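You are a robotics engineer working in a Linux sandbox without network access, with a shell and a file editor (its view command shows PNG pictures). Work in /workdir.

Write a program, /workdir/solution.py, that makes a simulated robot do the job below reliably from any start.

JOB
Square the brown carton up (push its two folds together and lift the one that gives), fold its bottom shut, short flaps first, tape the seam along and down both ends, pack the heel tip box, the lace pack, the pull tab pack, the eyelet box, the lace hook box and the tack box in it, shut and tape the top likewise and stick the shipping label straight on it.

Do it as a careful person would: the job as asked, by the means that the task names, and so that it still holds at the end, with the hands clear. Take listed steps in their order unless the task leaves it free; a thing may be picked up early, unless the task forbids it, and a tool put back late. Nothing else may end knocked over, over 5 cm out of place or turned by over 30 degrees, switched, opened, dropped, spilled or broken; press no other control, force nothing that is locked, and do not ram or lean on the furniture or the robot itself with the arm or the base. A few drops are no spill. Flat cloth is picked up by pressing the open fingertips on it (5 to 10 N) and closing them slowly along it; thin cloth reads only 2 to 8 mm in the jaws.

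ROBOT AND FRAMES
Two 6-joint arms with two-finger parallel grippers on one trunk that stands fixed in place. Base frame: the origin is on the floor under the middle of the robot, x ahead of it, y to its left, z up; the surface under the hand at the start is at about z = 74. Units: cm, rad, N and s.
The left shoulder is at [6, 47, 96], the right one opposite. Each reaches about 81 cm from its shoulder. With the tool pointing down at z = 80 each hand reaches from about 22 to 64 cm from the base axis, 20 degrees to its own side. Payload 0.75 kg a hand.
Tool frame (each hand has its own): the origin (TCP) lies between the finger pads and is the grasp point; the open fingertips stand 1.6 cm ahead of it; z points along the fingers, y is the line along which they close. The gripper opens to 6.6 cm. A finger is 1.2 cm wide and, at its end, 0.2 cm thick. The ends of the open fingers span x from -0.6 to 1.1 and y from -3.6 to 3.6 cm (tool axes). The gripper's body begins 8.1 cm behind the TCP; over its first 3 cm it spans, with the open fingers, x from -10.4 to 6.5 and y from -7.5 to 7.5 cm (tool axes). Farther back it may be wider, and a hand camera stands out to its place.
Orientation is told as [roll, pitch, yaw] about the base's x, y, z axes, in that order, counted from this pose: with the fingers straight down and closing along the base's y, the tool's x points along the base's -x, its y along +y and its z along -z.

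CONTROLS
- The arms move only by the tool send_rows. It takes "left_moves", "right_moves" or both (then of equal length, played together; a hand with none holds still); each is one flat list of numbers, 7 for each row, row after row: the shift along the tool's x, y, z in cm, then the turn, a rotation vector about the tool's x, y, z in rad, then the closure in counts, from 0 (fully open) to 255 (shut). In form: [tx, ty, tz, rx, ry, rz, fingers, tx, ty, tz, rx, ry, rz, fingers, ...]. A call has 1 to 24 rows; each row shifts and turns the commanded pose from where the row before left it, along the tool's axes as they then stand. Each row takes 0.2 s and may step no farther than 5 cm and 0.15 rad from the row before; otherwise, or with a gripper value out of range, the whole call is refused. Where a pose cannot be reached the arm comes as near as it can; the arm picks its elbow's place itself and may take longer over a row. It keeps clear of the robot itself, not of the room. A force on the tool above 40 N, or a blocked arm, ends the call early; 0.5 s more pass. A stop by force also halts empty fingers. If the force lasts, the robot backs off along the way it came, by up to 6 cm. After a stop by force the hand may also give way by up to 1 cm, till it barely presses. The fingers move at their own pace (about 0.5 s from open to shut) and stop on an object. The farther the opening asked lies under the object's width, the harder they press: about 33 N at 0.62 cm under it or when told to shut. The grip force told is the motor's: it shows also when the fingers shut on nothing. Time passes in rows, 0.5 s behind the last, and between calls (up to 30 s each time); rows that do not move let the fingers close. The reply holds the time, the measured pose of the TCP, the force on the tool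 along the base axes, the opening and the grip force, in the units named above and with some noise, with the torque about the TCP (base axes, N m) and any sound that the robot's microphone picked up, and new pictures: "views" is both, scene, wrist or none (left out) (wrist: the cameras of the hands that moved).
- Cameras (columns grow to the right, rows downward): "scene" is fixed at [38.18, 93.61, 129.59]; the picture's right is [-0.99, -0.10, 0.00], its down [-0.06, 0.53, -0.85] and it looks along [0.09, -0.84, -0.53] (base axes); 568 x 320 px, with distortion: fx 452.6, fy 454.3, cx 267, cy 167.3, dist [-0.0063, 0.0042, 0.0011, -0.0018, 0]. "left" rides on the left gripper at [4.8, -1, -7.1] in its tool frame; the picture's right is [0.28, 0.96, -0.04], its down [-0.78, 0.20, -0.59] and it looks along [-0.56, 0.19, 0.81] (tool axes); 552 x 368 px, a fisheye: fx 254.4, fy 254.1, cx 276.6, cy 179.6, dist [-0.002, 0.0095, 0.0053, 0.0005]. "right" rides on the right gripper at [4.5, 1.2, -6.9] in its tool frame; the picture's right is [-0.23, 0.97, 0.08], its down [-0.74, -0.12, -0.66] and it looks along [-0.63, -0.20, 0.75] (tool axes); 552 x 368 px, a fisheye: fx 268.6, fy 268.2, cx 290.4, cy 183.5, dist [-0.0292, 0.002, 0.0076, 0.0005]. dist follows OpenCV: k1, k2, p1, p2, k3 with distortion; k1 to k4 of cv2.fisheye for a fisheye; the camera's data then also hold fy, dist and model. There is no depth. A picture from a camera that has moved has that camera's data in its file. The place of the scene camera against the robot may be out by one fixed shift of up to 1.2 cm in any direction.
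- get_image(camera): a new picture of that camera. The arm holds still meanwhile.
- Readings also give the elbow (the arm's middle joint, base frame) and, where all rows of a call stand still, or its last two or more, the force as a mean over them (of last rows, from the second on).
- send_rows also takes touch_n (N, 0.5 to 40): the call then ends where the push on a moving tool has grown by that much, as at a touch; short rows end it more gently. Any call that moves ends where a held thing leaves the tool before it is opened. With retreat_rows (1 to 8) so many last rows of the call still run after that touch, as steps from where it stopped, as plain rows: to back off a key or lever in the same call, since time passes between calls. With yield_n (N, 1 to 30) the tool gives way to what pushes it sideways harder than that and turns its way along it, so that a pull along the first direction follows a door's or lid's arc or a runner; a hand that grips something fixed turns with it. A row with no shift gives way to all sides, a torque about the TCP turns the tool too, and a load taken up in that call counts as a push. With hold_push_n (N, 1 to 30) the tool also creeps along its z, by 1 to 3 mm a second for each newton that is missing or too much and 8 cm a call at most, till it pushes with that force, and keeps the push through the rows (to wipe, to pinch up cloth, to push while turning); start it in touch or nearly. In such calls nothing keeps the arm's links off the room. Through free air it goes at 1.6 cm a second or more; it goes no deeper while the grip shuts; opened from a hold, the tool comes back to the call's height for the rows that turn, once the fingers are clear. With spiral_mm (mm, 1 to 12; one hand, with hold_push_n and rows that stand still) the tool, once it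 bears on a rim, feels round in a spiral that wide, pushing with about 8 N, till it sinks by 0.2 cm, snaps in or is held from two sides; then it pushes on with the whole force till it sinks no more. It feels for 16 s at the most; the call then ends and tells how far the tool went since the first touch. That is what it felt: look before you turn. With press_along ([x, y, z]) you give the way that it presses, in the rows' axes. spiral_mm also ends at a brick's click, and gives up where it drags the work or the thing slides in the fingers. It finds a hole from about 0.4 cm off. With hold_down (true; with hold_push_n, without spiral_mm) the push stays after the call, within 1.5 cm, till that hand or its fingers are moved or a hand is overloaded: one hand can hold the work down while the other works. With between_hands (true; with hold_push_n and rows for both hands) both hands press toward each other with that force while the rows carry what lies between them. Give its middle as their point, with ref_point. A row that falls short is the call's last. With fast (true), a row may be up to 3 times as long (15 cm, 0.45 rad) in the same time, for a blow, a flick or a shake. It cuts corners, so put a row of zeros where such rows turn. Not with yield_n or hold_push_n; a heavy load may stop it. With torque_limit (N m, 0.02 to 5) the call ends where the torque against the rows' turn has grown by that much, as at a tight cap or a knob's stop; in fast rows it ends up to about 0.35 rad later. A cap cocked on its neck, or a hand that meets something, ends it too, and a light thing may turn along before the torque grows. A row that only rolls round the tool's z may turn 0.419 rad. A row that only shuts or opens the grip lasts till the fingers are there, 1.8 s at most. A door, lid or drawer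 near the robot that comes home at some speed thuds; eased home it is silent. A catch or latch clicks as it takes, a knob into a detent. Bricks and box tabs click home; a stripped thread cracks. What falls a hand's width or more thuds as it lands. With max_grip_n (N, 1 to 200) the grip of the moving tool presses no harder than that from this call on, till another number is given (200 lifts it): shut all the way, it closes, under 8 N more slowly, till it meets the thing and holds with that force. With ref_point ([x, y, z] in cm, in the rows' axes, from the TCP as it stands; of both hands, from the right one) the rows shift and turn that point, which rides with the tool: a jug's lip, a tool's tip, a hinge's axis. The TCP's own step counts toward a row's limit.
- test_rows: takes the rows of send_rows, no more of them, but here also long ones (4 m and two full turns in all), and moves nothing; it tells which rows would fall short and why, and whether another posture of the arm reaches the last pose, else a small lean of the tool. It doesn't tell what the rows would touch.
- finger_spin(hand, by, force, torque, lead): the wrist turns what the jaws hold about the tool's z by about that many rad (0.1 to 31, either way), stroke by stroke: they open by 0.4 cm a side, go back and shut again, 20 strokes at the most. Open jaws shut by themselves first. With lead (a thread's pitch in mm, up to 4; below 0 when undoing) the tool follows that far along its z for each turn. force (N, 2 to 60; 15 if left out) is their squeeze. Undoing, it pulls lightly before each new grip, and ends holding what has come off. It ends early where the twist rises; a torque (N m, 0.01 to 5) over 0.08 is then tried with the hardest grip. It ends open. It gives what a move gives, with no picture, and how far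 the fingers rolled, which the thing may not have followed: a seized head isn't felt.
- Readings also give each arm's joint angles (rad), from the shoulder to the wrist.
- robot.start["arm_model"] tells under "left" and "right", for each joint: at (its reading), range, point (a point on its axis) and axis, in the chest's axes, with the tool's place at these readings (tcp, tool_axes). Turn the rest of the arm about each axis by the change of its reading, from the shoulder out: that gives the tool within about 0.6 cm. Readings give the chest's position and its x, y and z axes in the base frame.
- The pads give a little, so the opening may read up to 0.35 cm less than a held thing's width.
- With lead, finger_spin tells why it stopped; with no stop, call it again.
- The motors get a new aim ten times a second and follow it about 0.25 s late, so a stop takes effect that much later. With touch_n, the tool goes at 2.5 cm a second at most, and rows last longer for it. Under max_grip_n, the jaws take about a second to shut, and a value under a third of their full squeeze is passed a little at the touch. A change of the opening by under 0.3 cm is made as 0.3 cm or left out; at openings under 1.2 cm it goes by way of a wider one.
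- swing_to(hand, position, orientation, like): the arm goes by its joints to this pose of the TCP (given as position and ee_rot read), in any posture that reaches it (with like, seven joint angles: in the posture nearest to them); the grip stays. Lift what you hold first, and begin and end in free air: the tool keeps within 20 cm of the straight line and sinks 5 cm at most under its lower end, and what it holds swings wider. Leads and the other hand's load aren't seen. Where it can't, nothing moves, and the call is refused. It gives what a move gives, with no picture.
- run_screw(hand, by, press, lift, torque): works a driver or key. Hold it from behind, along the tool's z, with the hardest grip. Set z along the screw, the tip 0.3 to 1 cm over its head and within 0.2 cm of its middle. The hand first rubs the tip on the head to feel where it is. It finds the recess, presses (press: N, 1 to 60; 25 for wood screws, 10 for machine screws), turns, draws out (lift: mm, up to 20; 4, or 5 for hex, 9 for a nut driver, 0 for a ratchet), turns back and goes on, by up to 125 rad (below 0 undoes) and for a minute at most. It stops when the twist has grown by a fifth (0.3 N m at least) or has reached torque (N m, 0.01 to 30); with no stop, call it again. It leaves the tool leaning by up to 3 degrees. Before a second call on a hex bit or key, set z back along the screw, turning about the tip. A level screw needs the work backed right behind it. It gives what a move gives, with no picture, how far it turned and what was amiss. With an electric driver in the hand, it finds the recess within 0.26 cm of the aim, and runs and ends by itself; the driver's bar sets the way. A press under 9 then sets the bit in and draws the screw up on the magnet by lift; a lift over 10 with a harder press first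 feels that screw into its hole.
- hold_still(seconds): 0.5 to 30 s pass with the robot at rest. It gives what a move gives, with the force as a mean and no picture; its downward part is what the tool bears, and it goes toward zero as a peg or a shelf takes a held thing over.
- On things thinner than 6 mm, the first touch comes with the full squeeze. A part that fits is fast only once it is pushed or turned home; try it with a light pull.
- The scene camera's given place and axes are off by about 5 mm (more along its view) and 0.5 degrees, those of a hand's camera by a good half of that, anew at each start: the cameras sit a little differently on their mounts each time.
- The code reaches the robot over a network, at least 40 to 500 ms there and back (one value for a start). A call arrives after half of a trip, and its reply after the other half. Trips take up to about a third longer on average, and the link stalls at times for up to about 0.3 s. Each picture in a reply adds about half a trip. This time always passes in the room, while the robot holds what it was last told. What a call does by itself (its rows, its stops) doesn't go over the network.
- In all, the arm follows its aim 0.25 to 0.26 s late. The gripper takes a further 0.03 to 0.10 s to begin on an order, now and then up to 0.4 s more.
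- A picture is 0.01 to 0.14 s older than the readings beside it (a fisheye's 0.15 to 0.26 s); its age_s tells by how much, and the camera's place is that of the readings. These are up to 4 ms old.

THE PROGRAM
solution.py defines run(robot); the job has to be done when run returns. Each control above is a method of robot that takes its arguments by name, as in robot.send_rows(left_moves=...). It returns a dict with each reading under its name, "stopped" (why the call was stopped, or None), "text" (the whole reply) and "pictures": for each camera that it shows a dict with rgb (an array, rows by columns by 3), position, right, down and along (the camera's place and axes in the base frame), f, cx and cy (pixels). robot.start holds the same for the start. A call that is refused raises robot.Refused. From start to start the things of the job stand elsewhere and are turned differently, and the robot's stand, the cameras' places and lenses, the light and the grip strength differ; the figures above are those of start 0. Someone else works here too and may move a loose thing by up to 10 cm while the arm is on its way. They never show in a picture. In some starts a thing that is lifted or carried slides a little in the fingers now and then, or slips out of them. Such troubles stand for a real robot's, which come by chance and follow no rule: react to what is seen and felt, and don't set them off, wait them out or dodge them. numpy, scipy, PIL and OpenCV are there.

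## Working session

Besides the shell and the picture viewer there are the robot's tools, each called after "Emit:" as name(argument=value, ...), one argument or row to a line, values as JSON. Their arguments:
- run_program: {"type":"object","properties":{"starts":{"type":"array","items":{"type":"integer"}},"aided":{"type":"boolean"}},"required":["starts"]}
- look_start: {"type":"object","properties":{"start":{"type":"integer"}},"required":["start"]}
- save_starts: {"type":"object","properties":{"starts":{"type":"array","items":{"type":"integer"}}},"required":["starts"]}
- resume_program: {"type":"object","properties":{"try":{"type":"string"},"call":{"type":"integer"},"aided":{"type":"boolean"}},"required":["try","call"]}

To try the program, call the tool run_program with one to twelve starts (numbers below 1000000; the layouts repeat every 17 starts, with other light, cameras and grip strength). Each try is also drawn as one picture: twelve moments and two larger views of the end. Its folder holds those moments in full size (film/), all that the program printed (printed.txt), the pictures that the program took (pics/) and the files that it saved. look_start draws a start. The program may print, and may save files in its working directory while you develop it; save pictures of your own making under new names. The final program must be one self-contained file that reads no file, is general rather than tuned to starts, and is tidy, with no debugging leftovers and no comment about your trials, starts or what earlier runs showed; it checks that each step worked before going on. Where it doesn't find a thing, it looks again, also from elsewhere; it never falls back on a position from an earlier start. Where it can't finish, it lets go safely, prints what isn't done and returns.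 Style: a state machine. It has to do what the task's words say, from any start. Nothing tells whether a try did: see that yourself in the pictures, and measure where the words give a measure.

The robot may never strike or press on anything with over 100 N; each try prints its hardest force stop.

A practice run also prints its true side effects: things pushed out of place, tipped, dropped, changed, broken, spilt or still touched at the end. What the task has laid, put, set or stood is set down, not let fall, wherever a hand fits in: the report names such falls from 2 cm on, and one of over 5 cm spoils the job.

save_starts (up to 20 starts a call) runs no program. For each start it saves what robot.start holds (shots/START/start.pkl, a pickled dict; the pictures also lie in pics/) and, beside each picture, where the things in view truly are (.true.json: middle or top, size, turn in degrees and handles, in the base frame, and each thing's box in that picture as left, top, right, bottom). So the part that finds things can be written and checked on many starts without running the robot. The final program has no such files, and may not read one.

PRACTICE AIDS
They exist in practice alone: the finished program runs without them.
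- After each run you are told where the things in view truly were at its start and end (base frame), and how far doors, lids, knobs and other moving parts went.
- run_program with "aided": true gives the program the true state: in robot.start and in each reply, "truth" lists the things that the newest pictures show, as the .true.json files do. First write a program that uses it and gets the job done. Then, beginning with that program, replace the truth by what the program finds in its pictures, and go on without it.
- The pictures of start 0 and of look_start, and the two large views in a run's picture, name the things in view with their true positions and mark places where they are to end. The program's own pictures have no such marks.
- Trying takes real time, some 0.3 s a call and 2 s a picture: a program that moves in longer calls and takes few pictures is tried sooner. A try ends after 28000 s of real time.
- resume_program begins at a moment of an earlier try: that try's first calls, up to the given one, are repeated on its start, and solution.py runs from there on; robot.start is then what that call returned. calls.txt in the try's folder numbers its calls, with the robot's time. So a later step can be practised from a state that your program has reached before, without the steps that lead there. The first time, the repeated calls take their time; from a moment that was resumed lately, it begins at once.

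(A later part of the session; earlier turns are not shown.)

```bash
cd /workdir && cat src/g_fold.py
```

```text
class Mover(Watcher):
    """Bringing the carton to a place where the hands have room for the next step."""
    FLAT_SITE, FOLDING_SITE, PACKING_SITE, TAPING_SITE = (41, -2, -90), (43, 0, -90), (41, 8, -78), (42, -10, -35)

    def cost_at(self, carton, planners):
        was, self.carton, cost = self.carton, carton, 0.0
        for planner in planners:
            cost += planner().cost if cost < self.LIMIT else 0
        self.carton = was
        return cost

    def leeway(self, carton):
        """How far a carton is from the nearest thing, or from hanging too far over the table's edge."""
        boxes = carton.boxes()
        spots = np.array(list(itertools.product(np.linspace(-1, 1, 9), [0], np.linspace(-1, 1, 4))))
        points = boxes.p[:, None] + np.einsum("bij,bcj->bci", boxes.R, spots * boxes.half[:, None])
        inside = min(cv2.pointPolygonTest(self.outline, (x, y), True) for x, y, _ in boxes.corners()[:4, [0, 1]].reshape(-1, 3))
        return min(Boxes(sum(self.things.values(), FRAME)).distance(points).min(), inside + 2.5)

    def plan_shift(self, there):
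        stages = [self.carton.toward(there, s) for s in np.linspace(0, 1, 5)]
        if not there.stands():
            return self.plan_drag(stages)
        upright = [k for k in range(4) if abs(there.upper_folds()[k]) < 0.25]
        if self.carton.corner != there.corner:
            return self.plan_each({arm: self.pinches(stages, [self.carton.short_toward(arm)], [0]) for arm in self.arms.values()},
                                  without=["carton"], width=4)
        if FRONT in upright or BACK in upright:
            ways = self.pinches(stages, [k for k in upright if k in (FRONT, BACK)], (-8, -4, 0, 4, 8))
            bias = [3 * (1 + way[1].R[2, 2]) + 0.05 * norm(way[1].p - self.carton.middle()) - 0.6 for way in ways]
            return min(self.plan(arm, ways, bias, without=["carton"], width=4) for arm in self.arms.values())
        return self.plan_carry(stages)

    def plan_drag(self, stages):
        """Both hands press on the flat carton."""
        frames = [Pose((*carton.middle()[:2], self.table + 2 * CARD + above), rz(wrap(yaw_of(carton.pose) + SQUARE, math.pi)))
                  for carton, above in [(stages[0], 5)] + [(carton, 0.2) for carton in stages] + [(stages[-1], 5)]]
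        ways = {arm: [[frame * tips((x, -arm.link.sign * y, 0), aim(arm.link.sign * heading, 79), 0.25) for frame in frames]
                      for x in (0, -8) for y in (12, 17) for heading in (90, 45)] for arm in self.arms.values()}
        return self.plan_each(ways, bias=np.repeat((0, 1), 4), touch=["table"], without=["carton"], width=6.6)

    @staticmethod
    def pinches(stages, flaps, places):
        """Ways for a hand that comes from above round an upright flap."""
        stages = [(stages[0], 6)] + [(carton, 0) for carton in stages] + [(stages[-1], 6)]
        return [[carton.crease(k, carton.upper_folds()[k]) * tips((along, 0, FLAP - 3.3 + above), ry(rad(180 + tilt)) @ rz(rad(spin)))
                 for carton, above in stages] for k in flaps for along in places for tilt in range(-45, 46, 15) for spin in (0, 180)]

    def plan_carry(self, stages):
        """Both open hands astride two opposite upright edges."""
        def hands(carton, loose, dip, spin, diagonal):
            frame = Pose((*carton.middle()[:2], max(carton.middle()[2] - 1, self.table + 6)), rz(yaw_of(carton.pose) + half_turn))
            headings = [90 + 90 * s - 45 * diagonal for s in (-1, 1)]
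            return tuple(frame * tips((s * (LONG / 2 + CARD), -s * diagonal * (SHORT / 2 + CARD), 0), aim(heading, dip, spin), 0.25)
                         .moved(rz(rad(heading))[:, 0] * (3.3 - loose)) for s, heading in zip((-1, 1), headings))

        half_turn = math.pi * (stages[2].pose.R[1, 0] > 0)
        ways = [[hands(stages[0], 6, *hold)] + [hands(carton, -0.6, *hold) for carton in stages] + [hands(stages[-1], 6, *hold)]
                for hold in itertools.product((15, 30, 45), (0, 180), (1, -1))]
        return self.plan_both(ways, without=["carton"], width=6.6)

    def bring_to_site(self, usual, *planners, corner=None):
        """Move the carton, if that serves the steps to come or it has to be given another corner. Tells whether it was moved."""
        here, shape = self.carton, Carton(self.carton.pose, corner or self.carton.corner, self.carton.folds)
        middle, spread = vec(*usual[:2], yaw_of(here.pose) + wrap(rad(usual[2]) - yaw_of(here.pose), math.pi)), vec(10, 12, 0.5)
        strays = np.random.default_rng(0).uniform(-1.7, 1.7, (5000, 3))
        least, best, tried = math.inf if corner else self.cost_at(here, planners) - 1, None, np.full((1, 3), 9.0)
        needed = min(0.3, self.leeway(here) - 0.5)
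        for spacing, stray in itertools.product((0.6, 0.3, 0.1), [np.zeros(3)] + sorted(strays, key=norm)):
            if stray @ stray + 0.7 + len(tried) / 25 > least or len(tried) > 200 or np.linalg.norm(tried - stray, axis=1).min() < spacing:
                continue
            there = shape.at(*middle + stray * spread)
            if self.leeway(there) > 0.5 and all(self.leeway(here.toward(there, s)) > needed for s in (0.5, 0.25, 0.75)):
                tried = np.vstack([tried, stray])
                cost = stray @ stray + max(2 - self.leeway(there), 0) ** 2 + self.cost_at(there, planners)
                plan = self.plan_shift(there) if cost < least else None
                if plan and plan.cost < self.LIMIT and cost + plan.cost / 2 < least:
                    least, best = cost + plan.cost / 2, (plan, there)
        print("   site", len(tried), least)
        if best:
            self.shift(*best)
        return bool(best)

    def shift(self, plan, there):
        pinched = plan.width < 6
        self.begin(plan, gap(plan.width))
        self.confirm_carton()
        self.follow(plan, 1, 2, pace=1.2)
        if pinched:
            self.set_grip(plan.ways, SHUT)
        self.doubts.append(self.carton.toward(there, 0.5))
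        self.carton = there
        for first in (2, 4):
            if not there.stands():
                self.press(dict.fromkeys(plan.ways, -UP), 22, 1.3)
            self.follow_pressing(plan, first, first + 2, pace=0.9)
        if pinched:
            self.set_grip(plan.ways, gap(plan.width))
        self.follow(plan, -1, pace=1.2)
        self.see_carton()


class Folder(Mover):
    """Opening, turning and folding the carton."""
    RISING = ((20, 0, 68, 0, 2.6), (35, 0, 66, 0, 1.9), (50, 0.25, 58, 0, 1.4), (65, 0.7, 50, 0, 1.2), (80, 1, 42, 0.5, 1.0), (94, 1, 37, 1.3, 0.8))
    BENDING = ((104, 1.1, 0.7), (116, 0.6, 0.5), (126, 0.2, 0.3), (134, 0, 0.2), (130, 0, 0.2), (110, 0, 0.2), (100, -0.5, 0), (85, -4, 0))
    CREASING = ((0, 4), (0, 1), (20, 0), (40, 0), (60, 0), (80, 0), (95, 0), (103, 0), (80, 0), (55, 1), (40, 4))

    def along_carton(self):
        """The arm at the carton's left wall and the one at its right wall."""
        return (self.left, self.right)[::1 if self.carton.pose.R[1, 0] < 0 else -1]

    def opened(self, skid):
        return Carton(self.carton.pose * Pose((skid, 0, 0)), rad(80))

    def at_folds(self, finger, corner, foot=0.0, deep=0.0, push=0.0, lifts=(-0.25, 0.0), dip=68):
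        """One hand as a stop at the fold that stays down, and one astride the fold that gives, a finger (1 or -1) so deep under it."""
        site = Pose((*self.carton.pose(-LONG / 2, SHORT / 2, 0)[:2], self.table), rz(yaw_of(self.carton.pose)))
        c, s = math.cos(rad(corner)), math.sin(rad(corner))
        fold = vec(foot + LONG + (SHORT - deep) * c + CARD * s - push, 0, CARD + (SHORT - deep) * s - CARD * c + lifts[1])
        return (site * tips((foot, 0, CARD + lifts[0]), aim(0, dip), -0.25),
                site * tips(fold, aim(180, np.interp(corner, (90, 140), (70, 52)), -90 * finger), 0.25, 3.3 * finger))

    def plan_opening(self):
        """The carton skids toward the lifting hand as it opens; the cost takes in standing it up from there."""
        now, plans, rising = math.degrees(self.carton.corner), [], np.array(self.RISING).T
        rising = np.array([np.interp(np.maximum(rising[0], now), rising[0], column) for column in rising])
        rising[1] -= rising[1, 0]
        for finger, skid in itertools.product((-1, 1), (8, 13)):
            hands = lambda *stage, **more: self.at_folds(finger, *stage, **more)
            way = [hands(now, -1, 0, -1.6, lifts, rising[2, 0]) for lifts in ((7, 7), (0.4, -0.6))]
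            way += [hands(corner, share * skid, deep, push, (0.5 if share else 0, 0), dip) for corner, share, dip, deep, push in rising.T]
            skid *= rising[1, -1]
            way += [(hands(0, skid - back, lifts=(lift, 0), dip=44)[0], way[-1][1]) for back, lift in ((4, 6), (22, 20))]
            way += [(way[-1][0], hands(corner, skid, deep, push)[1]) for corner, deep, push in self.BENDING]
            plan = self.plan_both([way], 0.2 * (finger + 1) + 0.1 * (skid - 8), self.along_carton(),
                                  touch=["board"], without=["carton", "table"], width=6.6, margin=1.5)
            plan.choice = finger, skid
            plan.cost += self.cost_at(self.opened(skid), [self.plan_turning] * int(plan.cost < self.LIMIT))
            plans.append(plan)
        return min(plans)

    def lift_fold(self, plan):
        """Feel for the table, push the folds of the flat carton together, and lift the one that gives."""
        (stop, lifter), finger = self.along_carton(), plan.choice[0]
        squeeze = lambda: (lifter.pose.p - lifter.goal.p - stop.pose.p + stop.goal.p) @ self.carton.pose.R[:, 0]
        play = lambda pairs, pace: self.go(dict(zip((stop, lifter), map(list, zip(*pairs)))), pace=pace)
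        play([self.at_folds(finger, 0, -1, 0, -1.6, (-0.25, -0.5))], 1.2)
        low = stop.pose(-0.25, 0, TIP)[2] - self.table - CARD
        high = lifter.pose(0.25, 3.3 * finger, TIP)[2] - self.table + (1.0, 1.1, 0.85)[self.setbacks % 3]
        pinch = lambda push, lift=0, foot=0, off=0: self.at_folds(finger, 0, foot, 0, push, (low + off, high + lift))
        play([pinch(-1.6, 0, -1, 0.3), pinch(-0.7, off=0.1), pinch(-0.7)], 1.2)
        self.settle(lifter, within=0.1)
        play([pinch(2.8), pinch(2.9, 2.5)], 0.4)
        print("   pinch", low, high, squeeze())
        self.check(squeeze() > 1.5, "a hand has slipped off its fold")
        rising = list(zip(*plan.ways.values()))[2:4]
        play(rising, 0.5)
        print("   given", squeeze())
        if not 0.7 < squeeze() < 2.8:
            play([rising[0], pinch(1, 2.5)], 1.2)
            raise Setback("the fold does not give")

    def open_up(self):
        """Raise the fold, and bend the creases past square so that they stay."""
        plan = self.plan_opening()
        self.begin(plan, OPEN)
        self.confirm_carton()
        self.follow(plan, 1, 2, pace=1.2)
        self.doubts += [Carton(self.carton.pose, rad(corner)) for corner in (15, 45)]
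        if self.carton.is_flat():
            self.lift_fold(plan)
        else:
            self.follow(plan, 2, 4, pace=0.8)
        self.carton = self.opened(plan.choice[1])
        self.follow(plan, 4, 8, pace=1.2)
        self.follow(plan, 8, 10)
        self.follow(plan, 10, 14, pace=1.2)
        self.wait(5)
        self.follow(plan, 14, pace=1.2)
        self.see_carton()

    def on_flap(self, k, fold, dip, spin, off=0.0, skew=0.0, reach=6.0, along=0.0):
        """The fingertips on the outer face of an upper flap."""
        out = self.carton.crease(k).R[:, 1]
        return tips(self.carton.crease(k, rad(fold))(along, CARD / 2 + off, reach),
                    aim(math.degrees(math.atan2(-out[1], -out[0])) + skew, dip, spin), 0.25)

    def overfold(self):
        """How far the short flaps are bent in so that they stay down; the goods leave less room for it."""
        return 142 if self.carton.upper_end() == BOTTOM else 122

    def plan_short(self):
        stages = [(0, 4), (0, 1)] + [(fold, 0) for fold in np.linspace(15, self.overfold(), 8)]
        ways = {arm: [[self.on_flap(self.carton.short_toward(arm), fold, np.interp(fold, (0, 130), (40, dip)), spin, off, skew, 5.6) for fold, off in stages]
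                      for dip in (65, 75, 85) for spin in (0, 180) for skew in (0, -12, 12)] for arm in self.arms.values()}
        for way in sum(ways.values(), []):
            way.append(way[-1].ahead(-15))
        return self.plan_each(ways, touch=["carton"], without=self.carton.upper_parts()[1::2], width=6.6, margin=1.0)

    def fold_short(self):
        plan = self.plan_short()
        self.begin(plan, OPEN)
        self.confirm_carton()
        self.follow(plan, 1, -1, pace=1.0)
        self.carton.upper_folds()[1::2] = rad(0.6 * self.overfold())
        self.wait(10)
        self.follow(plan, -1)
        self.see_carton()

    def pushes(self, k, stages, places):
        return [[self.on_flap(k, fold, np.interp(fold, (0, 90), dips), spin, off, skew, along=along) for fold, off in stages]
                for dips in ((15, 40), (25, 60)) for spin in (0, 90, 180, 270) for skew in (-50, -25, 0, 25, 50) for along in places]

    def plan_tuck(self):
        """One hand holds both short flaps down while the other folds a long flap over them."""
        carton, plans = self.carton, []
        for holder, k in itertools.product(self.arms.values(), (FRONT, BACK)):
            lid = Pose(carton.lid().p, axes(UP, y=-carton.crease(k).R[:, 1]))
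            sweep = [(carton.crease(k, rad(fold)).ahead(FLAP / 2), (LONG / 2, CARD / 2, FLAP / 2)) for fold in range(0, 91, 15)]
            wedges = [[lid * tips((0, y, z), aim(-90, dip, spin + twist), 0.25) for z in (11, 4, -2)]
                      for y in (2.8, 3.5, 4.2) for dip in (84, 90, 96) for spin in (0, 180) for twist in (0, -10, 10)]
            hold = self.plan(holder, wedges, margin=1.2, without=carton.upper_parts()[1::2], width=6.6, extra=sweep)
            if hold.cost < self.LIMIT:
                push = self.plan(self.other(holder), self.pushes(k, self.CREASING, (-7, 7)), touch=["carton"], without=carton.upper_parts(),
                                 width=0, other=hold.angles[holder][-1])
                hold = Plan(hold.cost + push.cost, {**hold.ways, **push.ways}, {**hold.angles, **push.angles}, k)
            plans.append(hold)
        return min(plans)

    def tuck(self):
        plan = self.plan_tuck()
        self.begin(plan, OPEN, SHUT)
        self.confirm_carton()
        (holder, wedge), (folder, push) = plan.ways.items()
        self.go({holder: wedge[1:]}, pace=1.2)
        self.go({folder: push[1:-3]}, pace=0.8)
        self.carton.upper_folds()[[LEFT, RIGHT, plan.choice]] = np.radians((87, 87, 52))
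        self.wait(8)
        self.go({holder: wedge[1::-1]})
        self.go({folder: push[-3:]})
        self.see_carton()

    def plan_long(self):
        """Both long flaps are pressed down; one that has been folded before goes ahead and steadies the carton."""
        ways = {}
        for arm in self.arms.values():
            k = self.carton.facing(0, arm.link.sign)
            ahead = self.carton.upper_folds()[k] > 0.5
            stages = ((35, 4), (50, 0), (75, 0)) + ((103, 0),) * 8 + self.CREASING[-3:] if ahead else self.CREASING[:1] * 3 + self.CREASING
            ways[arm] = self.pushes(k, stages, [0])
        slant = [abs(skew) / 50 + 0.6 * (spin % 180 > 0) for _ in range(2) for spin in (0, 90, 180, 270) for skew in (-50, -25, 0, 25, 50)]
        return self.plan_each(ways, bias=slant, touch=["carton"], without=self.carton.upper_parts(), width=1.5)

    def fold_long(self):
        plan = self.plan_long()
        self.begin(plan, gap(1.5))
        self.confirm_carton()
        self.follow(plan, 1, -3, pace=1.0)
        self.carton.upper_folds()[:] = np.radians((53, 88, 53, 88))
        self.wait(8)
        self.follow(plan, -3)
        self.see_carton()

    def plan_turning(self):
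        """Both hands press on the short walls and turn the carton about its long axis, till the end that is to be shut next is up.

        The plan's choice is how the carton lies after each quarter turn.
        """
        carton, plans = self.carton, []
        level = rz(wrap(yaw_of(carton.pose) + SQUARE, math.pi) - SQUARE)
        first = Pose(carton.middle() + carton.pose.R[:, 2] * 2 * bool(self.taped), level)
        held = Carton(first.inv() * Pose(carton.middle(), carton.pose.R), SQUARE, carton.folds)
        profile, end = held.boxes().corners().reshape(-1, 3), held.pose.R[:, 2] * (TOP if self.taped else BOTTOM)

        def frame(angle, lift=0.0):
            return Pose((*first.p[:2], self.table + lift - (profile @ rx(angle)[2]).min()), level @ rx(angle))

        def hand(frame, side, spin, loose):
            R = frame.R @ aim(90 + 90 * side, 0, side * spin)
            return tips(frame(side * (LONG / 2 + CARD + loose), 0, 0), R @ ry(np.clip(-R[2, 0] / 4, -0.12, 0.17)))

        for whole in (angle for angle in SQUARE * vec(1, -1, 2, -2) if rx(angle)[2] @ end > 0.7):
            lifted = [frame(angle, 2.3) for angle in np.linspace(0, whole, 9)]
            stages = [(frame(0), loose) for loose in (4, 1, -0.3)] + [(each, -0.3) for each in lifted]
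            stages += [(frame(whole), -0.3), (frame(whole), 1), (frame(whole, 2), 4)]
            spins = [spin for spin in range(0, 360, 15) if abs(aim(0, 0, spin)[:, 1] @ end) < 0.72 and (self.taped or spin % 90 == 45)]
            plan = self.plan_both([[(hand(each, -1, spin, loose), hand(each, 1, spin, loose)) for each, loose in stages] for spin in spins],
                                  without=["carton"], width=6.6, margin=1.5)
            turned = lambda frame: Carton(frame * held.pose, SQUARE, carton.folds)
            plan.cost += 5 * max(1.5 - min(self.leeway(turned(each)) for each in lifted[1:]), 0)
            plan.choice = [turned(frame(angle)) for angle in np.linspace(0, whole, 1 + round(abs(whole) / SQUARE))[1:]]
            plans.append(plan)
        return min(plans)

    def turn_over(self):
        plan = self.plan_turning()
        self.begin(plan, OPEN)
        self.confirm_carton()
        self.follow(plan, 1, 3, pace=1.0)
        self.press({arm: unit(way[2].p - way[1].p) for arm, way in plan.ways.items()}, 20, 1.1)
        self.doubts += plan.choice
        self.follow_pressing(plan, 3, -2, pace=1.0)
        self.carton = plan.choice[-1]
        self.follow(plan, -2, pace=1.0)
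        self.see_carton()
```

```bash
cd /workdir && sed -n 1,300p src/h_job.py
```

```text
def on_tape_line(lid, s, lean, press):
    """Pose of the gun with its roller so far along the tape's line from the lid's middle, leaning back and pressed in."""
    beyond = abs(s) - (LONG / 2 + CARD)
    bend, off = np.clip(beyond / 2, 0, 1) * SQUARE, ROLLER - press
    roller = vec(np.sign(s) * (min(abs(s), LONG / 2 + CARD) + off * math.sin(bend)), 0, off * math.cos(bend) - max(beyond - 2, 0))
    return lid * Pose(roller, axes(vec(0, 1, 0), x=vec(-math.sin(rad(lean)), 0, -math.cos(rad(lean)))))


def gun_grasp(dip=41, along=-17.3, deep=-1.9):
    """The hand on the gun's handle; the gun hangs in the fingers till the handle's end bears on the hand."""
    return tips((along, HANDLE[1], deep), aim(0, dip, 180))


class Taper(Folder):
    """Working with the tape gun."""
    FAR_HALF = ((-20, 4, -2), (-20, 4, 2), (-17.5, 6, 2), (-15, 8, 2), (-14.4, 10, 0.8), (-13.2, 13, -0.1), (-11, 13, -0.3), (-11, 13, 1.3), (0, 5, 1.3))
    NEAR_HALF = ((0, 5, 1.3), (6, 5, 1.3), (11, 10, 1.3), (11.5, 15, -0.3), (13.4, 35, -0.5), (15.2, 52, -0.5), (15.2, 52, 2), (17.3, 52, 2), (19.5, 52, 2),
                 (19.5, 30, 1), (19.5, 30, -2.5), (14, 30, -4))

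    def __init__(self, robot):
        super().__init__(robot)
        self.gun = self.gun_home = self.grasp = None

    def note_gun(self, pose):
        self.gun, self.things["gun"] = pose, gun_parts(pose)

    def hold_gun(self, grasp):
        self.grasp, gun = grasp, grasp.inv()
        self.right.carry(np.c_[gun(GUN_BALLS[:, :3]), GUN_BALLS[:, 3]], (0.5, gun(-11, 4.5, -0.3)), gun.R[:, 2])

    def plan_at_gun(self, gun, heights):
        """The hand may be a little skew on the handle, where its wrist would be at a stop."""
        holds = list(itertools.product(range(50, 81, 6), (0, -6, 6, -12, 12), (0, -6, 6)))
        grasps = [gun * tips(gun_grasp()(0, 0, TIP), rx(rad(roll)) @ aim(skew, dip, 180)) for dip, skew, roll in holds]
        return self.plan(self.right, [[grasp.moved(UP * above) for above in heights] for grasp in grasps],
                         [dip / 20 - 2.5 + abs(skew) / 8 + abs(roll) / 5 for dip, skew, roll in holds], touch=["gun", "table"], width=5, margin=1.5)

    def take_gun(self):
        """Lift the gun with a light grip, so that it swings down till its handle bears on the hand, then hold it fast."""
        arm = self.right
        finder = lambda views, span: find_gun(views, vec(*self.gun(ROLL_AXLE)[:2], self.table), span)
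        self.note_gun(self.search("tape gun", arm, self.gun(-17, 5, 0), 27, finder)[0])
        plan = self.plan_at_gun(self.gun, (7, 0, 14))
        self.begin(plan, gap(5))
        self.confirm("tape gun", arm, self.gun, GUN_RED, RED)
        self.gun_home = self.gun_home or self.gun
        self.follow(plan, 1, 2, pace=1.2)
        self.settle(arm)
        self.set_grip([arm], SHUT, max_grip_n=16)
        self.check(1.2 < arm.width < 3, "the hand has missed the tape gun")
        del self.things["gun"]
        self.hold_gun(gun_grasp())
        self.follow(plan, 2, pace=0.8)
        self.set_grip([arm], SHUT, max_grip_n=200)

    def see_grasp(self):
        """Show the gun to the left hand's camera, to learn how it hangs in the fingers."""
        arm = self.right
        shown = [[Pose((x, y, self.table + z), rz(rad(yaw))) * Pose(-ROLL_AXLE) * self.grasp]
                 for x in (40, 46) for y in (8, 0) for z in (24, 32) for yaw in (40, 60, 80)]
        self.begin(self.plan(arm, shown, margin=4), pace=2.5)
        hub = (arm.pose * self.grasp.inv())(-15, 5, 0)
        views = [self.look((self.left, hub, 24, sight))[0] for sight in ((0.6, -0.5, -0.7), (-0.1, -0.6, -0.8))]
        held = lambda x: gun_grasp(*x[:3]) * Pose((0, x[3], 0), rz(x[4]) @ rx(x[5]))
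        shape = lambda x: Boxes((arm.pose * held(x).inv() * part, half) for part, half in GUN_RED)
        fit = max((Fit(views, shape, (dip, -17.3, -1.9, 0, 0, 0), (8, 0.3, 0.3, 0.1, 0.02, 0.02), RED, 0.4, 0.8).run(20, 12, 6, 3, 3)
                   for dip in (41, 55)), key=lambda fit: fit.share)
        print("   grasp", fit.x, fit.share)
        if fit.share < 0.4:
            raise Setback("the tape gun is not in the hand as it should be")
        self.hold_gun(held(fit.x))

    def put_gun_back(self):
        arm, grasp = self.right, self.grasp
        arm.carry()
        plan = self.plan_at_gun(self.gun_home, (14, 7, 0, 8))
        self.hold_gun(grasp)
        self.begin(plan, pace=2.5)
        self.follow(plan, 1, 3, pace=0.6)
        self.note_gun(self.gun_home)
        self.gun_home = self.grasp = None
        arm.carry()
        self.set_grip([arm], gap(5))
        self.follow(plan, 3)

    def plan_tape(self):
        """The gun's way, and a hold for the left hand, for the far half of the seam; its choice is the same for the near half."""
        lid, grasp, halves = self.carton.lid(), self.grasp, []
        room = dict(touch=["carton"], without=self.carton.upper_parts() + ["gun"], margin=1.5)
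        self.hold_gun(grasp or gun_grasp())
        way = [on_tape_line(lid, *stage) * self.grasp for stage in self.FAR_HALF + self.NEAR_HALF]
        whole, middle = self.plan(self.right, [way], width=2, **room), len(self.FAR_HALF)
        astride = [tips((7, 0, 0), aim(heading, dip, spin), 0.25) for dip in (60, 50, 40) for spin in (0, 180) for heading in (180, 165)]
        aside = [tips((x, -6.3, 0), aim(heading, dip, spin), 0.25)
                 for x in (5, 1) for heading in (90, 115, 140) for dip in (35, 50) for spin in (0, 90, 180, 270)]
        for first, last, holds, width, high in ((0, middle, astride, 6.6, 9), (middle, len(way), aside, 0, 4)):
            steps = [first, first, *range(first, last)]
            gun = Plan(whole.cost / 2, {self.right: [way[i] for i in steps]}, {self.right: whole.angles[self.right][steps]})
            ways = [[(lid * hold).moved(UP * above) for above in (high, 4) + (-0.4,) * (last - first)] for hold in holds]
            halves.append(self.best_together([(hold, gun) for hold in self.rated(self.left, ways, width=width, **room)], 3))
        if not grasp:
            self.grasp = None
            self.right.carry()
        far, near = halves
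        return Plan(far.cost + near.cost, far.ways, far.angles, near)

    def tape_hangs_on(self):
        """Whether tape has been heard to come off the roll since it was last heard to be cut."""
        return re.findall(r"\b(?:rip|snap)\b", self.heard)[-1:] == ["rip"]

    def roll(self, *stages):
        self.go({self.right: [on_tape_line(self.carton.lid(), *stage) * self.grasp for stage in stages]}, pace=0.5)

    def roll_on_wall(self, stages):
        """The tape takes only under a firm press, which is told by how far the arm gives at the roller. Gives the last press."""
        arm, press = self.right, stages[0][2]
        for s, lean, _ in stages:
            for _ in range(4):
                self.roll((s, lean, press))
                given = self.carton.lid().R[:, 0] @ ((arm.pose * self.grasp.inv()).p - (arm.goal * self.grasp.inv()).p) * np.sign(s)
                if given > 1.8:
                    break
                press = min(press + 1.2 * (2.1 - given), 4.5)
            print("   wall %.1f press %.1f given %.1f" % (s, press, given))
        return press

    def run_tape(self):
        """Tape up the far end, along the seam and down the near end, while the left hand holds the flaps and the carton."""
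        left, far = self.left, self.plan_tape()
        near = far.choice
        self.begin(far, OPEN, SHUT, pace=2.5)
        self.confirm_carton()
        self.follow(far, 1, 3, pace=1.0)
        self.press({left: -UP}, 28, 2.1)
        self.carton.upper_folds()[:] = SQUARE
        self.roll_on_wall(self.FAR_HALF[1:4])
        self.roll(*self.FAR_HALF[4:])
        self.go({left: far.ways[left][1:2]})
        self.travel({left: near.angles[left][0]}, SHUT)
        self.go({left: near.ways[left][2:3]}, pace=1.0)
        self.press({left: -UP}, 28, 2.1)
        self.roll(*self.NEAR_HALF[1:6])
        self.cut_tape(self.roll_on_wall(self.NEAR_HALF[6:9]))
        self.go({left: near.ways[left][1:2]})

    def cut_tape(self, press):
        """Tip the blade into the tape and draw back; again and farther, if no snap is heard."""
        end, lean, _ = self.NEAR_HALF[8]
        for tip in (22, 27, 32):
            self.roll((end, lean, press), (end, lean - tip, press - 1))
            if not self.tape_hangs_on():
                break
        self.roll(*self.NEAR_HALF[-2:])

    def tape_seen(self, views):
        """The share of the seam, and of the strip down each end, that the pictures show under tape."""
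        lid, shares = self.carton.lid(), []
        views = views + self.look(*((arm, lid(end * LONG / 2, 0, -3), 24, lid.R @ (-end, 0, -1)) for arm, end in ((self.left, 1), (self.right, -1))))
        for view in views:
            view.hide(self.carton.boxes())
        for first, last in ((-11, 11), (-18, -15), (15, 18)):
            strip = np.array([[on_tape_line(lid, s, 0, ROLLER - 0.1)(0, 0, y) for s in np.linspace(first, last, 12)] for y in (-0.8, 0.8)])
            shares.append(float((plan_view(views, strip, TAPE) + 0.1 >= plan_view(views, strip, CARDBOARD)).mean()))
        return shares


class Packer(Taper):
    """Putting the goods in and the label on."""
    SLOTS = {"heel tip box": (1, 1), "lace pack": (1, -1), "pull tab pack": (-1, 1), "eyelet box": (-1, -1), "lace hook box": (0, 1), "tack box": (0, -1)}

    def __init__(self, robot):
        super().__init__(robot)
        self.halves = {}
        self.waiting, self.packed = list(ITEMS), {}
        self.label, self.label_laid = None, None
        self.carried = None

    def note_item(self, name, foot):
        self.things[name] = [(foot.ahead(self.halves[name][2]), self.halves[name])]

    def floor(self):
        """Frame on the carton's floor, with x along it and away from the left shoulder."""
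        along = self.carton.pose.R[:, 0] * np.sign(self.carton.pose.R[:, 0] @ (self.carton.middle() - self.left.link.shoulder))
        return Pose((*self.carton.middle()[:2], self.table + 2 * CARD), axes(UP, x=along))

    def slot(self, name):
        """How far along its row an item goes: to an end wall, or midway between its neighbours."""
        end, row = self.SLOTS[name]
        if end:
            return self.packed.get(name) or end * (LONG / 2 - 0.5 - self.halves[name][0])
        return sum(self.slot(other) - side * self.halves[other][0] for other, (side, r) in self.SLOTS.items() if side and r == row) / 2

    def plans_in(self, name):
        """Ways to set an item down in its slot, each with the tilt in the fingers that it asks for."""
        floor, half, x, row = self.floor(), self.halves[name], self.slot(name), self.SLOTS[name][1]

        def inside(share, above, lean, spin, roll=20):
            R = rx(rad(roll * row)) @ aim(0, 90 - lean, spin)
            return floor * tips((share * x, 11 * R[1, 2], max(2 * half[2] - 1.9, 0.7) + 0.34 * half[1] + above), R, 0.25)

        puts = list(itertools.product(range(-44, 45, 4), (0, 180)))
        ways = [[inside(0.4, 20, max(lean, 12), spin, 8), inside(0.8, 8, max(lean, 0.7 * lean), spin), inside(0.92, 2.5, lean, spin), inside(1, 0, lean, spin)]
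                for lean, spin in puts]
        plans = self.rated(self.left, ways, margin=1.2, touch=["carton", "table"], width=2 * half[1] + 0.9)
        return [(plan, -lean if spin else lean) for plan, (lean, spin) in zip(plans, puts)]

    def plan_packing(self):
        return max(min(self.plans_in(name))[0] for name in self.waiting)

    def plans_on(self, name):
        """Ways to take an item by its long sides, each with its tilt in the fingers; a far one may have to be taken askew."""
        (item, half), = self.things[name]
        plans = []
        for skew in (0, -12, 12, -24, 24):
            width = 2 * half[1] / math.cos(rad(skew)) + abs(skew) / 35 + 1.4
            height = lambda roll: max(2 * half[2] - 1.9, 0.7, 0.3 + width / 2 * abs(math.sin(rad(roll))))
            rolls = [roll for roll in range(-32, 33, 8) if height(roll) + half[1] * abs(math.tan(rad(roll))) < 2 * half[2] - 0.55]
            picks = list(itertools.product(range(-54, 55, 9), (skew, 180 + skew), rolls))
            grasps = [item * tips((0, 0, height(roll) - half[2]), aim(heading, 90 - tilt) @ rx(rad(roll)), 0.25) for tilt, heading, roll in picks]
            bias = [abs(roll) / 5 / half[2] + (tilt / 60) ** 2 + abs(skew) / 6 + 10 * max(width - 6.6, 0) for tilt, _, roll in picks]
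            takes = self.rated(self.left, [[grasp.ahead(-2).moved(UP * 4), grasp] for grasp in grasps], bias, 1.0,
                               touch=["table", "board"], without=[name], width=min(width, 6.6))
            plans += [(take, tilt) for take, (tilt, _, _) in zip(takes, picks)]
            for take, pick in zip(takes, picks):
                take.choice = pick
        return sorted(plans)[:60]

    def turn_item(self, name):
        """Push one end of an item round, so that it points more toward the shoulder."""
        (item, half), = self.things[name]
        x, y, _ = -np.sign(item.inv()(self.left.link.shoulder))
        pivot, spot = vec(-2 * x, 0, 0), (half + (-0.8, 0.3, -0.8)) * (x, -y, -1)
        arc = [item(pivot + rz(rad(angle) * x * y) @ (spot - pivot)) + UP * above for angle, above in ((-12, 6), (-12, 0), (15, 0), (45, 0), (35, 0), (35, 6))]
        heading = math.degrees(math.atan2(*(item.p - self.left.link.shoulder)[1::-1]))
        ways = [[tips(point, aim(heading + skew, dip, spin), 0.25) for point in arc] for skew in (0, -25, 25) for dip in (35, 45, 55, 70, 85) for spin in (0, 180)]
        plan = self.plan(self.left, ways, touch=["table", "board"], without=[name], width=0, margin=1.0)
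        self.begin(plan, SHUT)
        self.follow(plan, 1, pace=0.8)

    def see_item(self, name):
        """Find an item anew; if it is not found as it lay, it may have come to lie on another face."""
        (item, half), = self.things[name]
        foot, sizes = item.ahead(-half[2]).p, np.sort(half)

        def finder(views, span):
            found = [(find_item(views, name, half, foot, span), half)]
            if found[0][0][0] < 0.6:
                found += [(find_item(views, name, sizes[order], foot, span), sizes[order]) for order in ([2, 1, 0], [2, 0, 1], [1, 0, 2])]
            best, self.halves[name] = max(found, key=lambda entry: entry[0][0])
            return best

        self.note_item(name, self.search(name, self.left, foot, 22, finder)[0])
        return self.things[name][0]

    def pack_item(self, name):
        """Take an item and set it down in its slot."""
        arm, (item, half) = self.left, self.see_item(name)
        if self.plans_on(name)[0][0].cost > 7 - self.setbacks:
            self.turn_item(name)
            item, half = self.see_item(name)
        (take, _), (put, _) = min(itertools.product(self.plans_on(name), self.plans_in(name)),
                                  key=lambda pair: pair[0][0].cost + pair[1][0].cost + ((pair[0][1] - pair[1][1]) / 18) ** 2)
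        print("   pack", name, take.choice, _, take.cost, put.cost)
        if put.cost > self.LIMIT:
            raise Setback("the hand does not reach into the carton")
        self.begin(take, gap(take.width))
        self.confirm(name, arm, item, [(Pose(), half)], edge_tint(name))
        self.follow(take, 1, pace=1.0)
        self.settle(arm, within=0.25)
        self.go({arm: [(None, SHUT)]}, max_grip_n=15)
        if abs(arm.width - 2 * half[1]) > 1.2:
            raise Setback("the hand has missed the " + name)
        held = take.ways[arm][1].inv() * item
        arm.carry(np.array([(*held(s * (half[0] - half[1]), 0, 0), half[1] * 1.15) for s in (-1, 1)]), (0.1, held.p))
        self.carried = name, take, self.things.pop(name)
        self.follow(take, 0, 1)
        self.begin(put, pace=3.0)
        self.confirm_carton()
        self.follow(put, 1, 3, pace=1.2)
        self.settle(arm, within=0.25)
        self.follow(put, 3, pace=0.8)
        self.carried = None
        self.things[name] = [(arm.pose * held, half)]
        arm.carry()
        self.set_grip([arm], gap(arm.width + 0.9), max_grip_n=200)
        self.go({arm: [put.ways[arm][3].ahead(-2.5)] + put.ways[arm][1::-1]})

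    def see_inside(self, name):
        """Look into the carton for an item, and note where it lies."""
        for sight in (-UP, self.floor().R @ (-0.25 * np.sign(self.slot(name)), 0, -1)):
            views = self.look((self.left, self.floor().p, 33, sight))
            self.see_carton(views=views + self.pictures("scene"))
            views[0].hide(self.carton.boxes())
            sure, foot, _ = find_item(views, name, self.halves[name], self.floor().p, 9, edge_tint(name))
            print("   inside", name, sure, self.floor().inv() * foot, self.slot(name))
            if sure > 0.4 and oblong((LONG / 2, SHORT / 2))(self.floor().inv()(foot.p)[:2]) < 0:
                self.packed[name] = self.floor().inv()(foot.p)[0]
                self.things.pop(name, None)
```

```bash
cd /workdir && sed -n 300,600p src/h_job.py; cat dry.py; cat dryall.sh; cat mk.sh; cat exp/all.py; nproc
```

```text
                self.things.pop(name, None)
                return True
        return False

    def note_label(self, pose):
        self.label, self.things["feeder"] = pose, [(pose * Pose((2.6, 0, -0.05 - FEEDER[2])), FEEDER)]

    def take_label(self):
        """Pinch the label's free end and peel it off the feeder. Gives the skew and spin of the hand on it."""
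        arm = self.right
        self.note_label(self.search("shipping label", arm, self.label.p, 24, lambda views, span: find_label(views, self.label.p, span))[0])
        stages = ((-10, 1.2), (-4.4, 0), (-4.4, 1), (-4.6, 3), (-5.5, 6), (-8, 9), (-12, 12))
        holds = list(itertools.product((0, -10, 10), range(15, 46, 5), (90, 270)))
        ways = [[self.label * tips((x, 0, z), aim(*hold), 0.25) for x, z in stages] for hold in holds]
        laying = {spin: min(self.plan_label(0, spin).cost, 2 * self.LIMIT) for spin in (90, 270)}
        plan = self.plan(arm, ways, [abs(skew) / 5 + abs(dip - 20) / 10 + laying[spin] / 2 for skew, dip, spin in holds], touch=["feeder"], width=3, margin=1.2)
        self.begin(plan, gap(3))
        self.confirm("shipping label", arm, self.label, [(Pose(), LABEL)], GREY)
        self.settle(arm)
        self.follow(plan, 1, 2, pace=1.0)
        self.settle(arm)
        self.set_grip([arm], SHUT)
        self.follow(plan, 2, pace=0.6)
        left_behind = locate(self.pictures(arm.side, "scene"), [(Pose(), LABEL)], PAPER, [(0, self.label)], (1, 1, 0.2, 0.1, 0.001))[0]
        print("   left behind", left_behind)
        self.check(left_behind < 0.55, "the hand has missed the shipping label")
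        up = vec(0, np.sign(arm.pose.R[2, 1]), 0)
        arm.carry(np.array([(x, -up[1] * z / 4, z + TIP, 2.2) for x in (-2, 2) for z in (3, 8)]), up=up)
        return holds[plan.choice][::2]

    def label_places(self):
        """Where the leaflet shows the label: along the seam, in the middle of a long flap."""
        return [self.carton.lid() * Pose((0, y, 0), rz(yaw)) for y in (3.9, -3.9) for yaw in (math.pi, 0)]

    def plan_label(self, skew=0, spin=270):
        """The right hand lays the label down from its far end on, while the left one holds the carton."""
        lid, plans = self.carton.lid(), []
        stages = ((-2.5, 10), (-2.2, 6.5), (-3.2, 4.5), (-4, 2.5), (-4.3, 1.3), (-5.4, 1.3), (-6.5, 1.3), (-9, 2), (-10, 8))
        for number, place in enumerate(self.label_places()):
            lays = [[place * tips((x, 0, z), aim(skew, dip, spin), 0.25) for x, z in stages] for dip in (28, 35)]
            holds = [[tips(2.15 * lid.p - 1.15 * place.p + UP * above, lid.R @ aim(heading, dip, roll), 0.25) for above in (4,) + (0,) * 8]
                     for heading in (90, 115, 140) for dip in (35, 50, 65) for roll in (90, 270)]
            plans.append(self.plan_each({self.left: holds, self.right: lays}, touch=["carton"], width=1.4))
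            plans[-1].choice = number
        return min(plans)

    def lay_label(self, hold):
        arm, plan = self.right, self.plan_label(*hold)
        self.begin(plan, SHUT, pace=2.5)
        self.confirm_carton()
        self.follow(plan, 1, 2, pace=1.0)
        self.press({self.left: -UP}, 20, 1.4)
        self.settle(arm)
        self.go({arm: plan.ways[arm][2:5]}, pace=0.5)
        arm.carry()
        self.label_laid = self.label_places()[plan.choice]
        self.set_grip([arm], gap(1.4))
        self.go({arm: plan.ways[arm][5:8]}, pace=0.4)
        self.go({arm: plan.ways[arm][8:], self.left: [None, plan.ways[self.left][0]]})

    def see_label(self):
        """Find the label on the carton."""
        self.see_carton()
        lid = self.carton.lid().p
        self.label_laid = self.search("label on the carton", self.right, lid, 26, lambda views, _: find_label(views, lid, 8))[0]
        print("   label", self.carton.lid().inv() * self.label_laid)
        return self.label_laid

    def press_label(self):
        ways = [[self.label_laid * tips((x, 0, z), aim(heading, dip, spin), 0.25) for x in (3.8, 0, -3.8) for z in (3, 0, 3)]
                for heading in range(0, 360, 45) for dip in (70, 85) for spin in (0, 180)]
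        plan = min(self.plan(arm, ways, touch=["carton"], width=3) for arm in self.arms.values())
        self.begin(plan, gap(3))
        for first, last in ((1, 2), (2, 5), (5, 8)):
            self.follow(plan, first, last, pace=1.0)
            self.press(dict.fromkeys(plan.ways, -UP), 20, 1.3)
        self.follow(plan, 8)


class Job(Packer):
    """The job as a state machine: each state does a step, checks it, and names the state that comes next."""
    TRIES = 5

    def survey(self):
        self.things = {"unknown": [(Pose((60, 0, self.table)), (40, 90, 10)), (Pose((88, 0, self.table + 14)), (30, 50, 20))]}
        self.carton, views = None, []
        for arm in self.arms.values():
            self.anchor(arm)
        for x, y, dip, spin in ((36, 42, 84, 0), (42, 38, 80, 150), (34, 15, 86, 0)):
            self.travel({arm: arm.link.postures(Pose((x, -arm.link.sign * y, 108), aim(0, dip, -arm.link.sign * spin)))[0] for arm in self.arms.values()}, OPEN)
            views += self.pictures(*SIDES, *["scene"] * (not views))
        score, guess = find_flat_carton(views, self.table)
        if score < 0.3:
            raise Setback("the flat carton is not to be seen")
        for arm in self.arms.values():
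            views += self.look_round(arm, Carton(lying(*guess), FLAT).middle())
        fit = calibrate(views, self.eyes.values(), guess)
        print("   calibrated", score, fit.share, fit.x[:4], np.degrees(self.left.offsets), np.degrees(self.right.offsets))
        for arm in self.arms.values():
            self.anchor(arm)
        if fit.share < 0.7:
            raise Setback("the pictures of the flat carton do not agree")
        self.table, self.carton, self.views = fit.x[3], Carton(lying(*fit.x[:4]), FLAT), views
        return self.take_stock

    def take_stock(self):
        tint, self.outline = find_table_top(self.views, self.carton, self.table)
        sure, leaflet, _ = find_leaflet(self.views, self.table, tint)
        if sure > 0.4:
            self.things["leaflet"] = [(leaflet * part * Pose((3, 0, 0)), np.add(half, (3, 0, 0))) for part, half in LEAFLET]
        board, scale = self.search("spares board", self.left, (50, 36, self.table), 38, lambda views, _: find_board(views, self.table), self.views)
        self.things["board"] = [(board.moved(-BOARD * UP), BOARD * scale)]
        near = vec(52, -28, self.table)
        self.note_gun(self.search("tape gun", self.right, near, 35, lambda views, _: find_gun(views, near, 30), self.views)[0])
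        near = vec(66, -28, self.table + 2 * FEEDER[2])
        self.note_label(self.search("shipping label", self.right, near, 30, lambda views, _: find_label(views, near, 30), self.views)[0])
        views = [self.look((self.left, board.p, 32, sight))[0] for sight in ((0, 0, -1), (0.3, 0.6, -1), (0.3, -0.6, -1))]
        found = {}
        for name, (size, _) in ITEMS.items():
            finder = lambda views, span: find_item(views, name, vec(*size) / 2, board.p, span + 4)
            found[name] = self.search(name, self.left, board.p, 32, finder, views)
        scale = np.median([scale for _, scale in found.values()]) + 0.01
        for name, (foot, _) in found.items():
            self.halves[name] = vec(*ITEMS[name][0]) * scale / 2
            self.note_item(name, foot)
        del self.things["unknown"]
        return self.square_up

    def square_up(self):
        if self.carton.is_flat():
            self.bring_to_site(self.FLAT_SITE, self.plan_opening)
        if self.carton.corner < rad(72):
            self.open_up()
        self.check(self.carton.corner > rad(72), "the carton has not stayed open")
        return self.stand

    def stand(self):
        if not self.carton.stands():
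            self.turn_over()
        self.check(self.carton.stands(), "the carton does not stand")
        return self.shut_short_flaps

    def shut_short_flaps(self):
        if self.carton.upper_folds()[1::2].max() < 0.25:
            self.bring_to_site(self.FOLDING_SITE, self.plan_short, *[self.plan_tuck] * bool(self.taped), corner=None if self.taped else SQUARE)
            self.check(abs(self.carton.corner - SQUARE) < rad(4), "the carton is not square")
        self.fold_short()
        self.check(self.carton.upper_folds()[1::2].min() > rad(55), "a short flap has not stayed down")
        return self.shut_long_flaps

    def shut_long_flaps(self):
        if self.carton.upper_folds()[1::2].min() < rad(79) and self.carton.upper_folds()[::2].max() < 0.5:
            self.bring_to_site(self.PACKING_SITE, self.plan_tuck)
            self.tuck()
        self.bring_to_site(self.TAPING_SITE, self.plan_tape, self.plan_long)
        self.fold_long()
        self.check(self.carton.upper_folds().min() > rad(35), "a flap has not stayed down")
        return self.tape

    def tape(self):
        if self.plan_tape().cost > self.LIMIT - 4 * self.setbacks:
            self.bring_to_site(self.TAPING_SITE, self.plan_tape)
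        self.take_gun()
        self.see_grasp()
        self.run_tape()
        self.put_gun_back()
        views = self.see_carton()
        self.check(self.carton.upper_folds()[::2].min() > rad(68), "the tape does not hold the flaps")
        self.carton.upper_folds()[:] = SQUARE
        shares = self.tape_seen(views)
        print("   tape", shares)
        self.check(min(shares) > 0.7, "the tape does not run along the seam and down both ends")
        self.taped.add(self.carton.upper_end())
        return self.stick_label if TOP in self.taped else self.turn

    def turn(self):
        if self.carton.upper_end() == BOTTOM:
            if self.carton.stands():
                self.bring_to_site(self.PACKING_SITE, self.plan_turning)
            self.turn_over()
        self.check(self.carton.upper_end() == TOP, "the carton does not stand on its bottom")
        return self.pack

    def pack(self):
        """An item that gives trouble waits till the others are out of its way."""
        if not (self.setbacks and self.see_inside(self.waiting[0])):
            if self.setbacks == 3:
                self.waiting.append(self.waiting.pop(0))
            self.bring_to_site(self.PACKING_SITE, self.plan_packing)
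            self.pack_item(self.waiting[0])
            self.check(self.see_inside(self.waiting[0]), "the %s is not in the carton" % self.waiting[0])
        del self.waiting[0]
        return self.pack if self.waiting else self.shut_short_flaps

    def stick_label(self):
        if not self.label_laid:
            self.bring_to_site(self.TAPING_SITE, self.plan_label)
            self.lay_label(self.take_label())
        self.see_label()
        self.press_label()
        self.check(abs(wrap(yaw_of(self.see_label()) - yaw_of(self.carton.pose), SQUARE)) < rad(8), "the label is not straight")
        return self.finish

    def finish(self):
        self.park(self.left, self.right)

    def let_go(self):
        """Put down what the hands hold, and take them off what they touch."""
        if self.carried:
            name, take, self.things[name] = self.carried
            if self.left.width > 2:
                self.travel({self.left: take.angles[self.left][0]}, pace=3.0)
                self.follow(take, 1, pace=1.0)
            else:
                self.note_item(name, Pose((*self.left.pose.p[:2], self.table + BOARD[2])))
            self.carried = None
        if self.grasp and self.right.width > 1.2:
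            self.put_gun_back()
        self.grasp = None
        for arm in self.arms.values():
            arm.carry()
            self.move({arm: [(None, gap(arm.width + 1.5)), None, None]}, max_grip_n=200)
            away = arm.goal.ahead(-3).moved(UP * 2)
            if arm.link.slack(arm.link.nearest(away, arm.goal_q)) > 0.03:
                self.move({arm: [away]}, pace=1.0)

    def undone(self):
        steps = [("squaring the carton up", self.carton and self.carton.corner > rad(55)), ("shutting and taping the bottom", BOTTOM in self.taped)]
        steps += [("packing the " + name, name in self.packed) for name in ITEMS]
        steps += [("shutting and taping the top", TOP in self.taped), ("sticking the label on straight", False)]
        return ", ".join(step for step, done in steps if not done)

    def give_up(self):
        for step in (self.let_go, self.finish):
            try:
                step()
            except (Setback, self.robot.Refused) as trouble:
                self.report(step, trouble)
        print("Not done: " + self.undone())

    def run(self):
        state = self.survey
        while state:
            if self.setbacks == self.TRIES:
                return self.give_up()
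            try:
                if self.setbacks:
                    self.let_go()
                    if self.carton:
                        self.see_carton()
                state, self.setbacks = self.enter(state), 0
            except (Setback, self.robot.Refused) as trouble:
                self.setbacks += 1
                self.report(state, trouble)

    def enter(self, state):
        return state()

    def report(self, state, trouble):
        print("%s: %s" % (state.__name__, trouble))
"""dry.py layouts... : whole job without simulator, vision replaced by the belief"""
import sys,os
sys.path.insert(0,'/workdir/tmp'); os.makedirs('/workdir/tmp/dry',exist_ok=True); os.chdir('/workdir/tmp/dry')
import L; from L import *
LAY=pickle.load(open('/workdir/tmp/layouts.pkl','rb')); FOUND=pickle.load(open('/workdir/tmp/found.pkl','rb'))
def world(k):
    class Fake:
        class Refused(Exception): pass
        start=pickle.load(open('/workdir/shots/%s/start.pkl'%max(k,1),'rb'))
        def __getattr__(s,name):
            def call(**kw):
                r=dict(D.reply); r.update(stopped=None,text='',pictures={},truth=None); r['t']+=0.8+kw.get('seconds',0)+max(len(kw.get(a+'_moves',())) for a in SIDES)/35
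                for side,a in D.arms.items():
                    r[side+'_joint angles']=list(np.insert(a.goal_q-a.offsets,2,0)); r[side+'_width']=round(max(6.6*(1-a.grip/255),{'tape':2*(side=='right'),'pack':4.5*(side=='left')}.get(D.state,0)),2)
                    r[side+'_contact_force']=-20*a.goal.R[:,2]
                    if D.state=='square_up' and 'open_up' in str(traceback.extract_stack()[-9:]) and 'travel' not in str(traceback.extract_stack()): r[side+'_joint angles'][0]-=0.026
                return r
            return call
    class Dry(Dev):
        TRIES=1
        def nothing(s,*a,**k): return []
        press=show=snap=see_carton=confirm=confirm_carton=see_grasp=pictures=check=nothing
        def tape_seen(s,*a): return [1,1,1]
        def roll_on_wall(s,st): s.roll(*st); return 2
        def turn_item(s,name):
            Dev.turn_item(s,name); (item,half),=s.things[name]; x,y,_=-np.sign(item.inv()(s.left.link.shoulder)); s.things[name]=[(item*Pose((-2*x,0,0),rz(.75*x*y))*Pose((2*x,0,0)),half)]
        def see_label(s): return s.label_laid
        def search(s,name,*a): return {'tape gun':s.gun,'shipping label':s.label}.get(name) or s.things[name][0][0].ahead(-s.halves[name][2]),1
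        def see_inside(s,name): s.packed[name]=s.slot(name); s.things.pop(name); return True
    D=Dry(Fake()); T=LAY[k]; c=T['brown carton']; D.table=c['foot_top_z'][0]; D.carton=Carton(lying(*c['centre'][:2],rad(c['yaw']),D.table),FLAT)
    P=lambda n,d=0:Pose(T[n]['centre'],rz(rad(T[n]['yaw']+d)))
    D.outline=FOUND[k]['hull']; lf=dec(FOUND[k]['leaf']); D.things['leaflet']=[(lf*p*Pose((3,0,0)),np.add(h,(3,0,0))) for p,h in LEAFLET]
    D.things['board']=[(P('spares board'),np.array(T['spares board']['size'])/2)]; D.note_gun(P('red tape gun')*Pose((14.13,-5.05,0))); D.note_label(P('shipping label',90))
    D.halves={n:vec(*ITEMS[n][0])*T['lace pack']['size'][0]/8.59/2 for n in ITEMS}
    for n in ITEMS: D.note_item(n,P(n).ahead(-D.halves[n][2]))
    D.survey=D.square_up; return D
if __name__=='__main__':
    L.locate=lambda *a:(0,0,0)
    for k in map(int,sys.argv[1:]):
        print('#### layout',k); world(k).run()
#!/bin/bash
cd /workdir; python3 dry.py 0 1 2 3 4 5 6 7 8 > tmp/dry_a.txt 2>&1 & python3 dry.py 9 10 11 12 13 14 15 16 > tmp/dry_b.txt 2>&1; wait; cat tmp/dry_a.txt tmp/dry_b.txt | grep -E "####|!!|finish|Error|cost ([4-9]|[0-9][0-9])\." | cut -c1-160
#!/bin/bash
# mk.sh exp/x.py [run_dir call]...
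cd /workdir; cat src/[a-h]_*.py exp/dev.py $1 > solution.py; shift
if [ -n "$1" ]; then python3 - "$@" >> solution.py <<'PY'
import pickle,base64,sys
a=sys.argv[1:]
print('RESUME=',[base64.b64encode(pickle.load(open('runs/%s/states.pkl'%d,'rb'))[int(n)]) for d,n in zip(a[::2],a[1::2])])
PY
fi
python3 -c "import ast;ast.parse(open('solution.py').read())"
def main(d): d.run()
2
```

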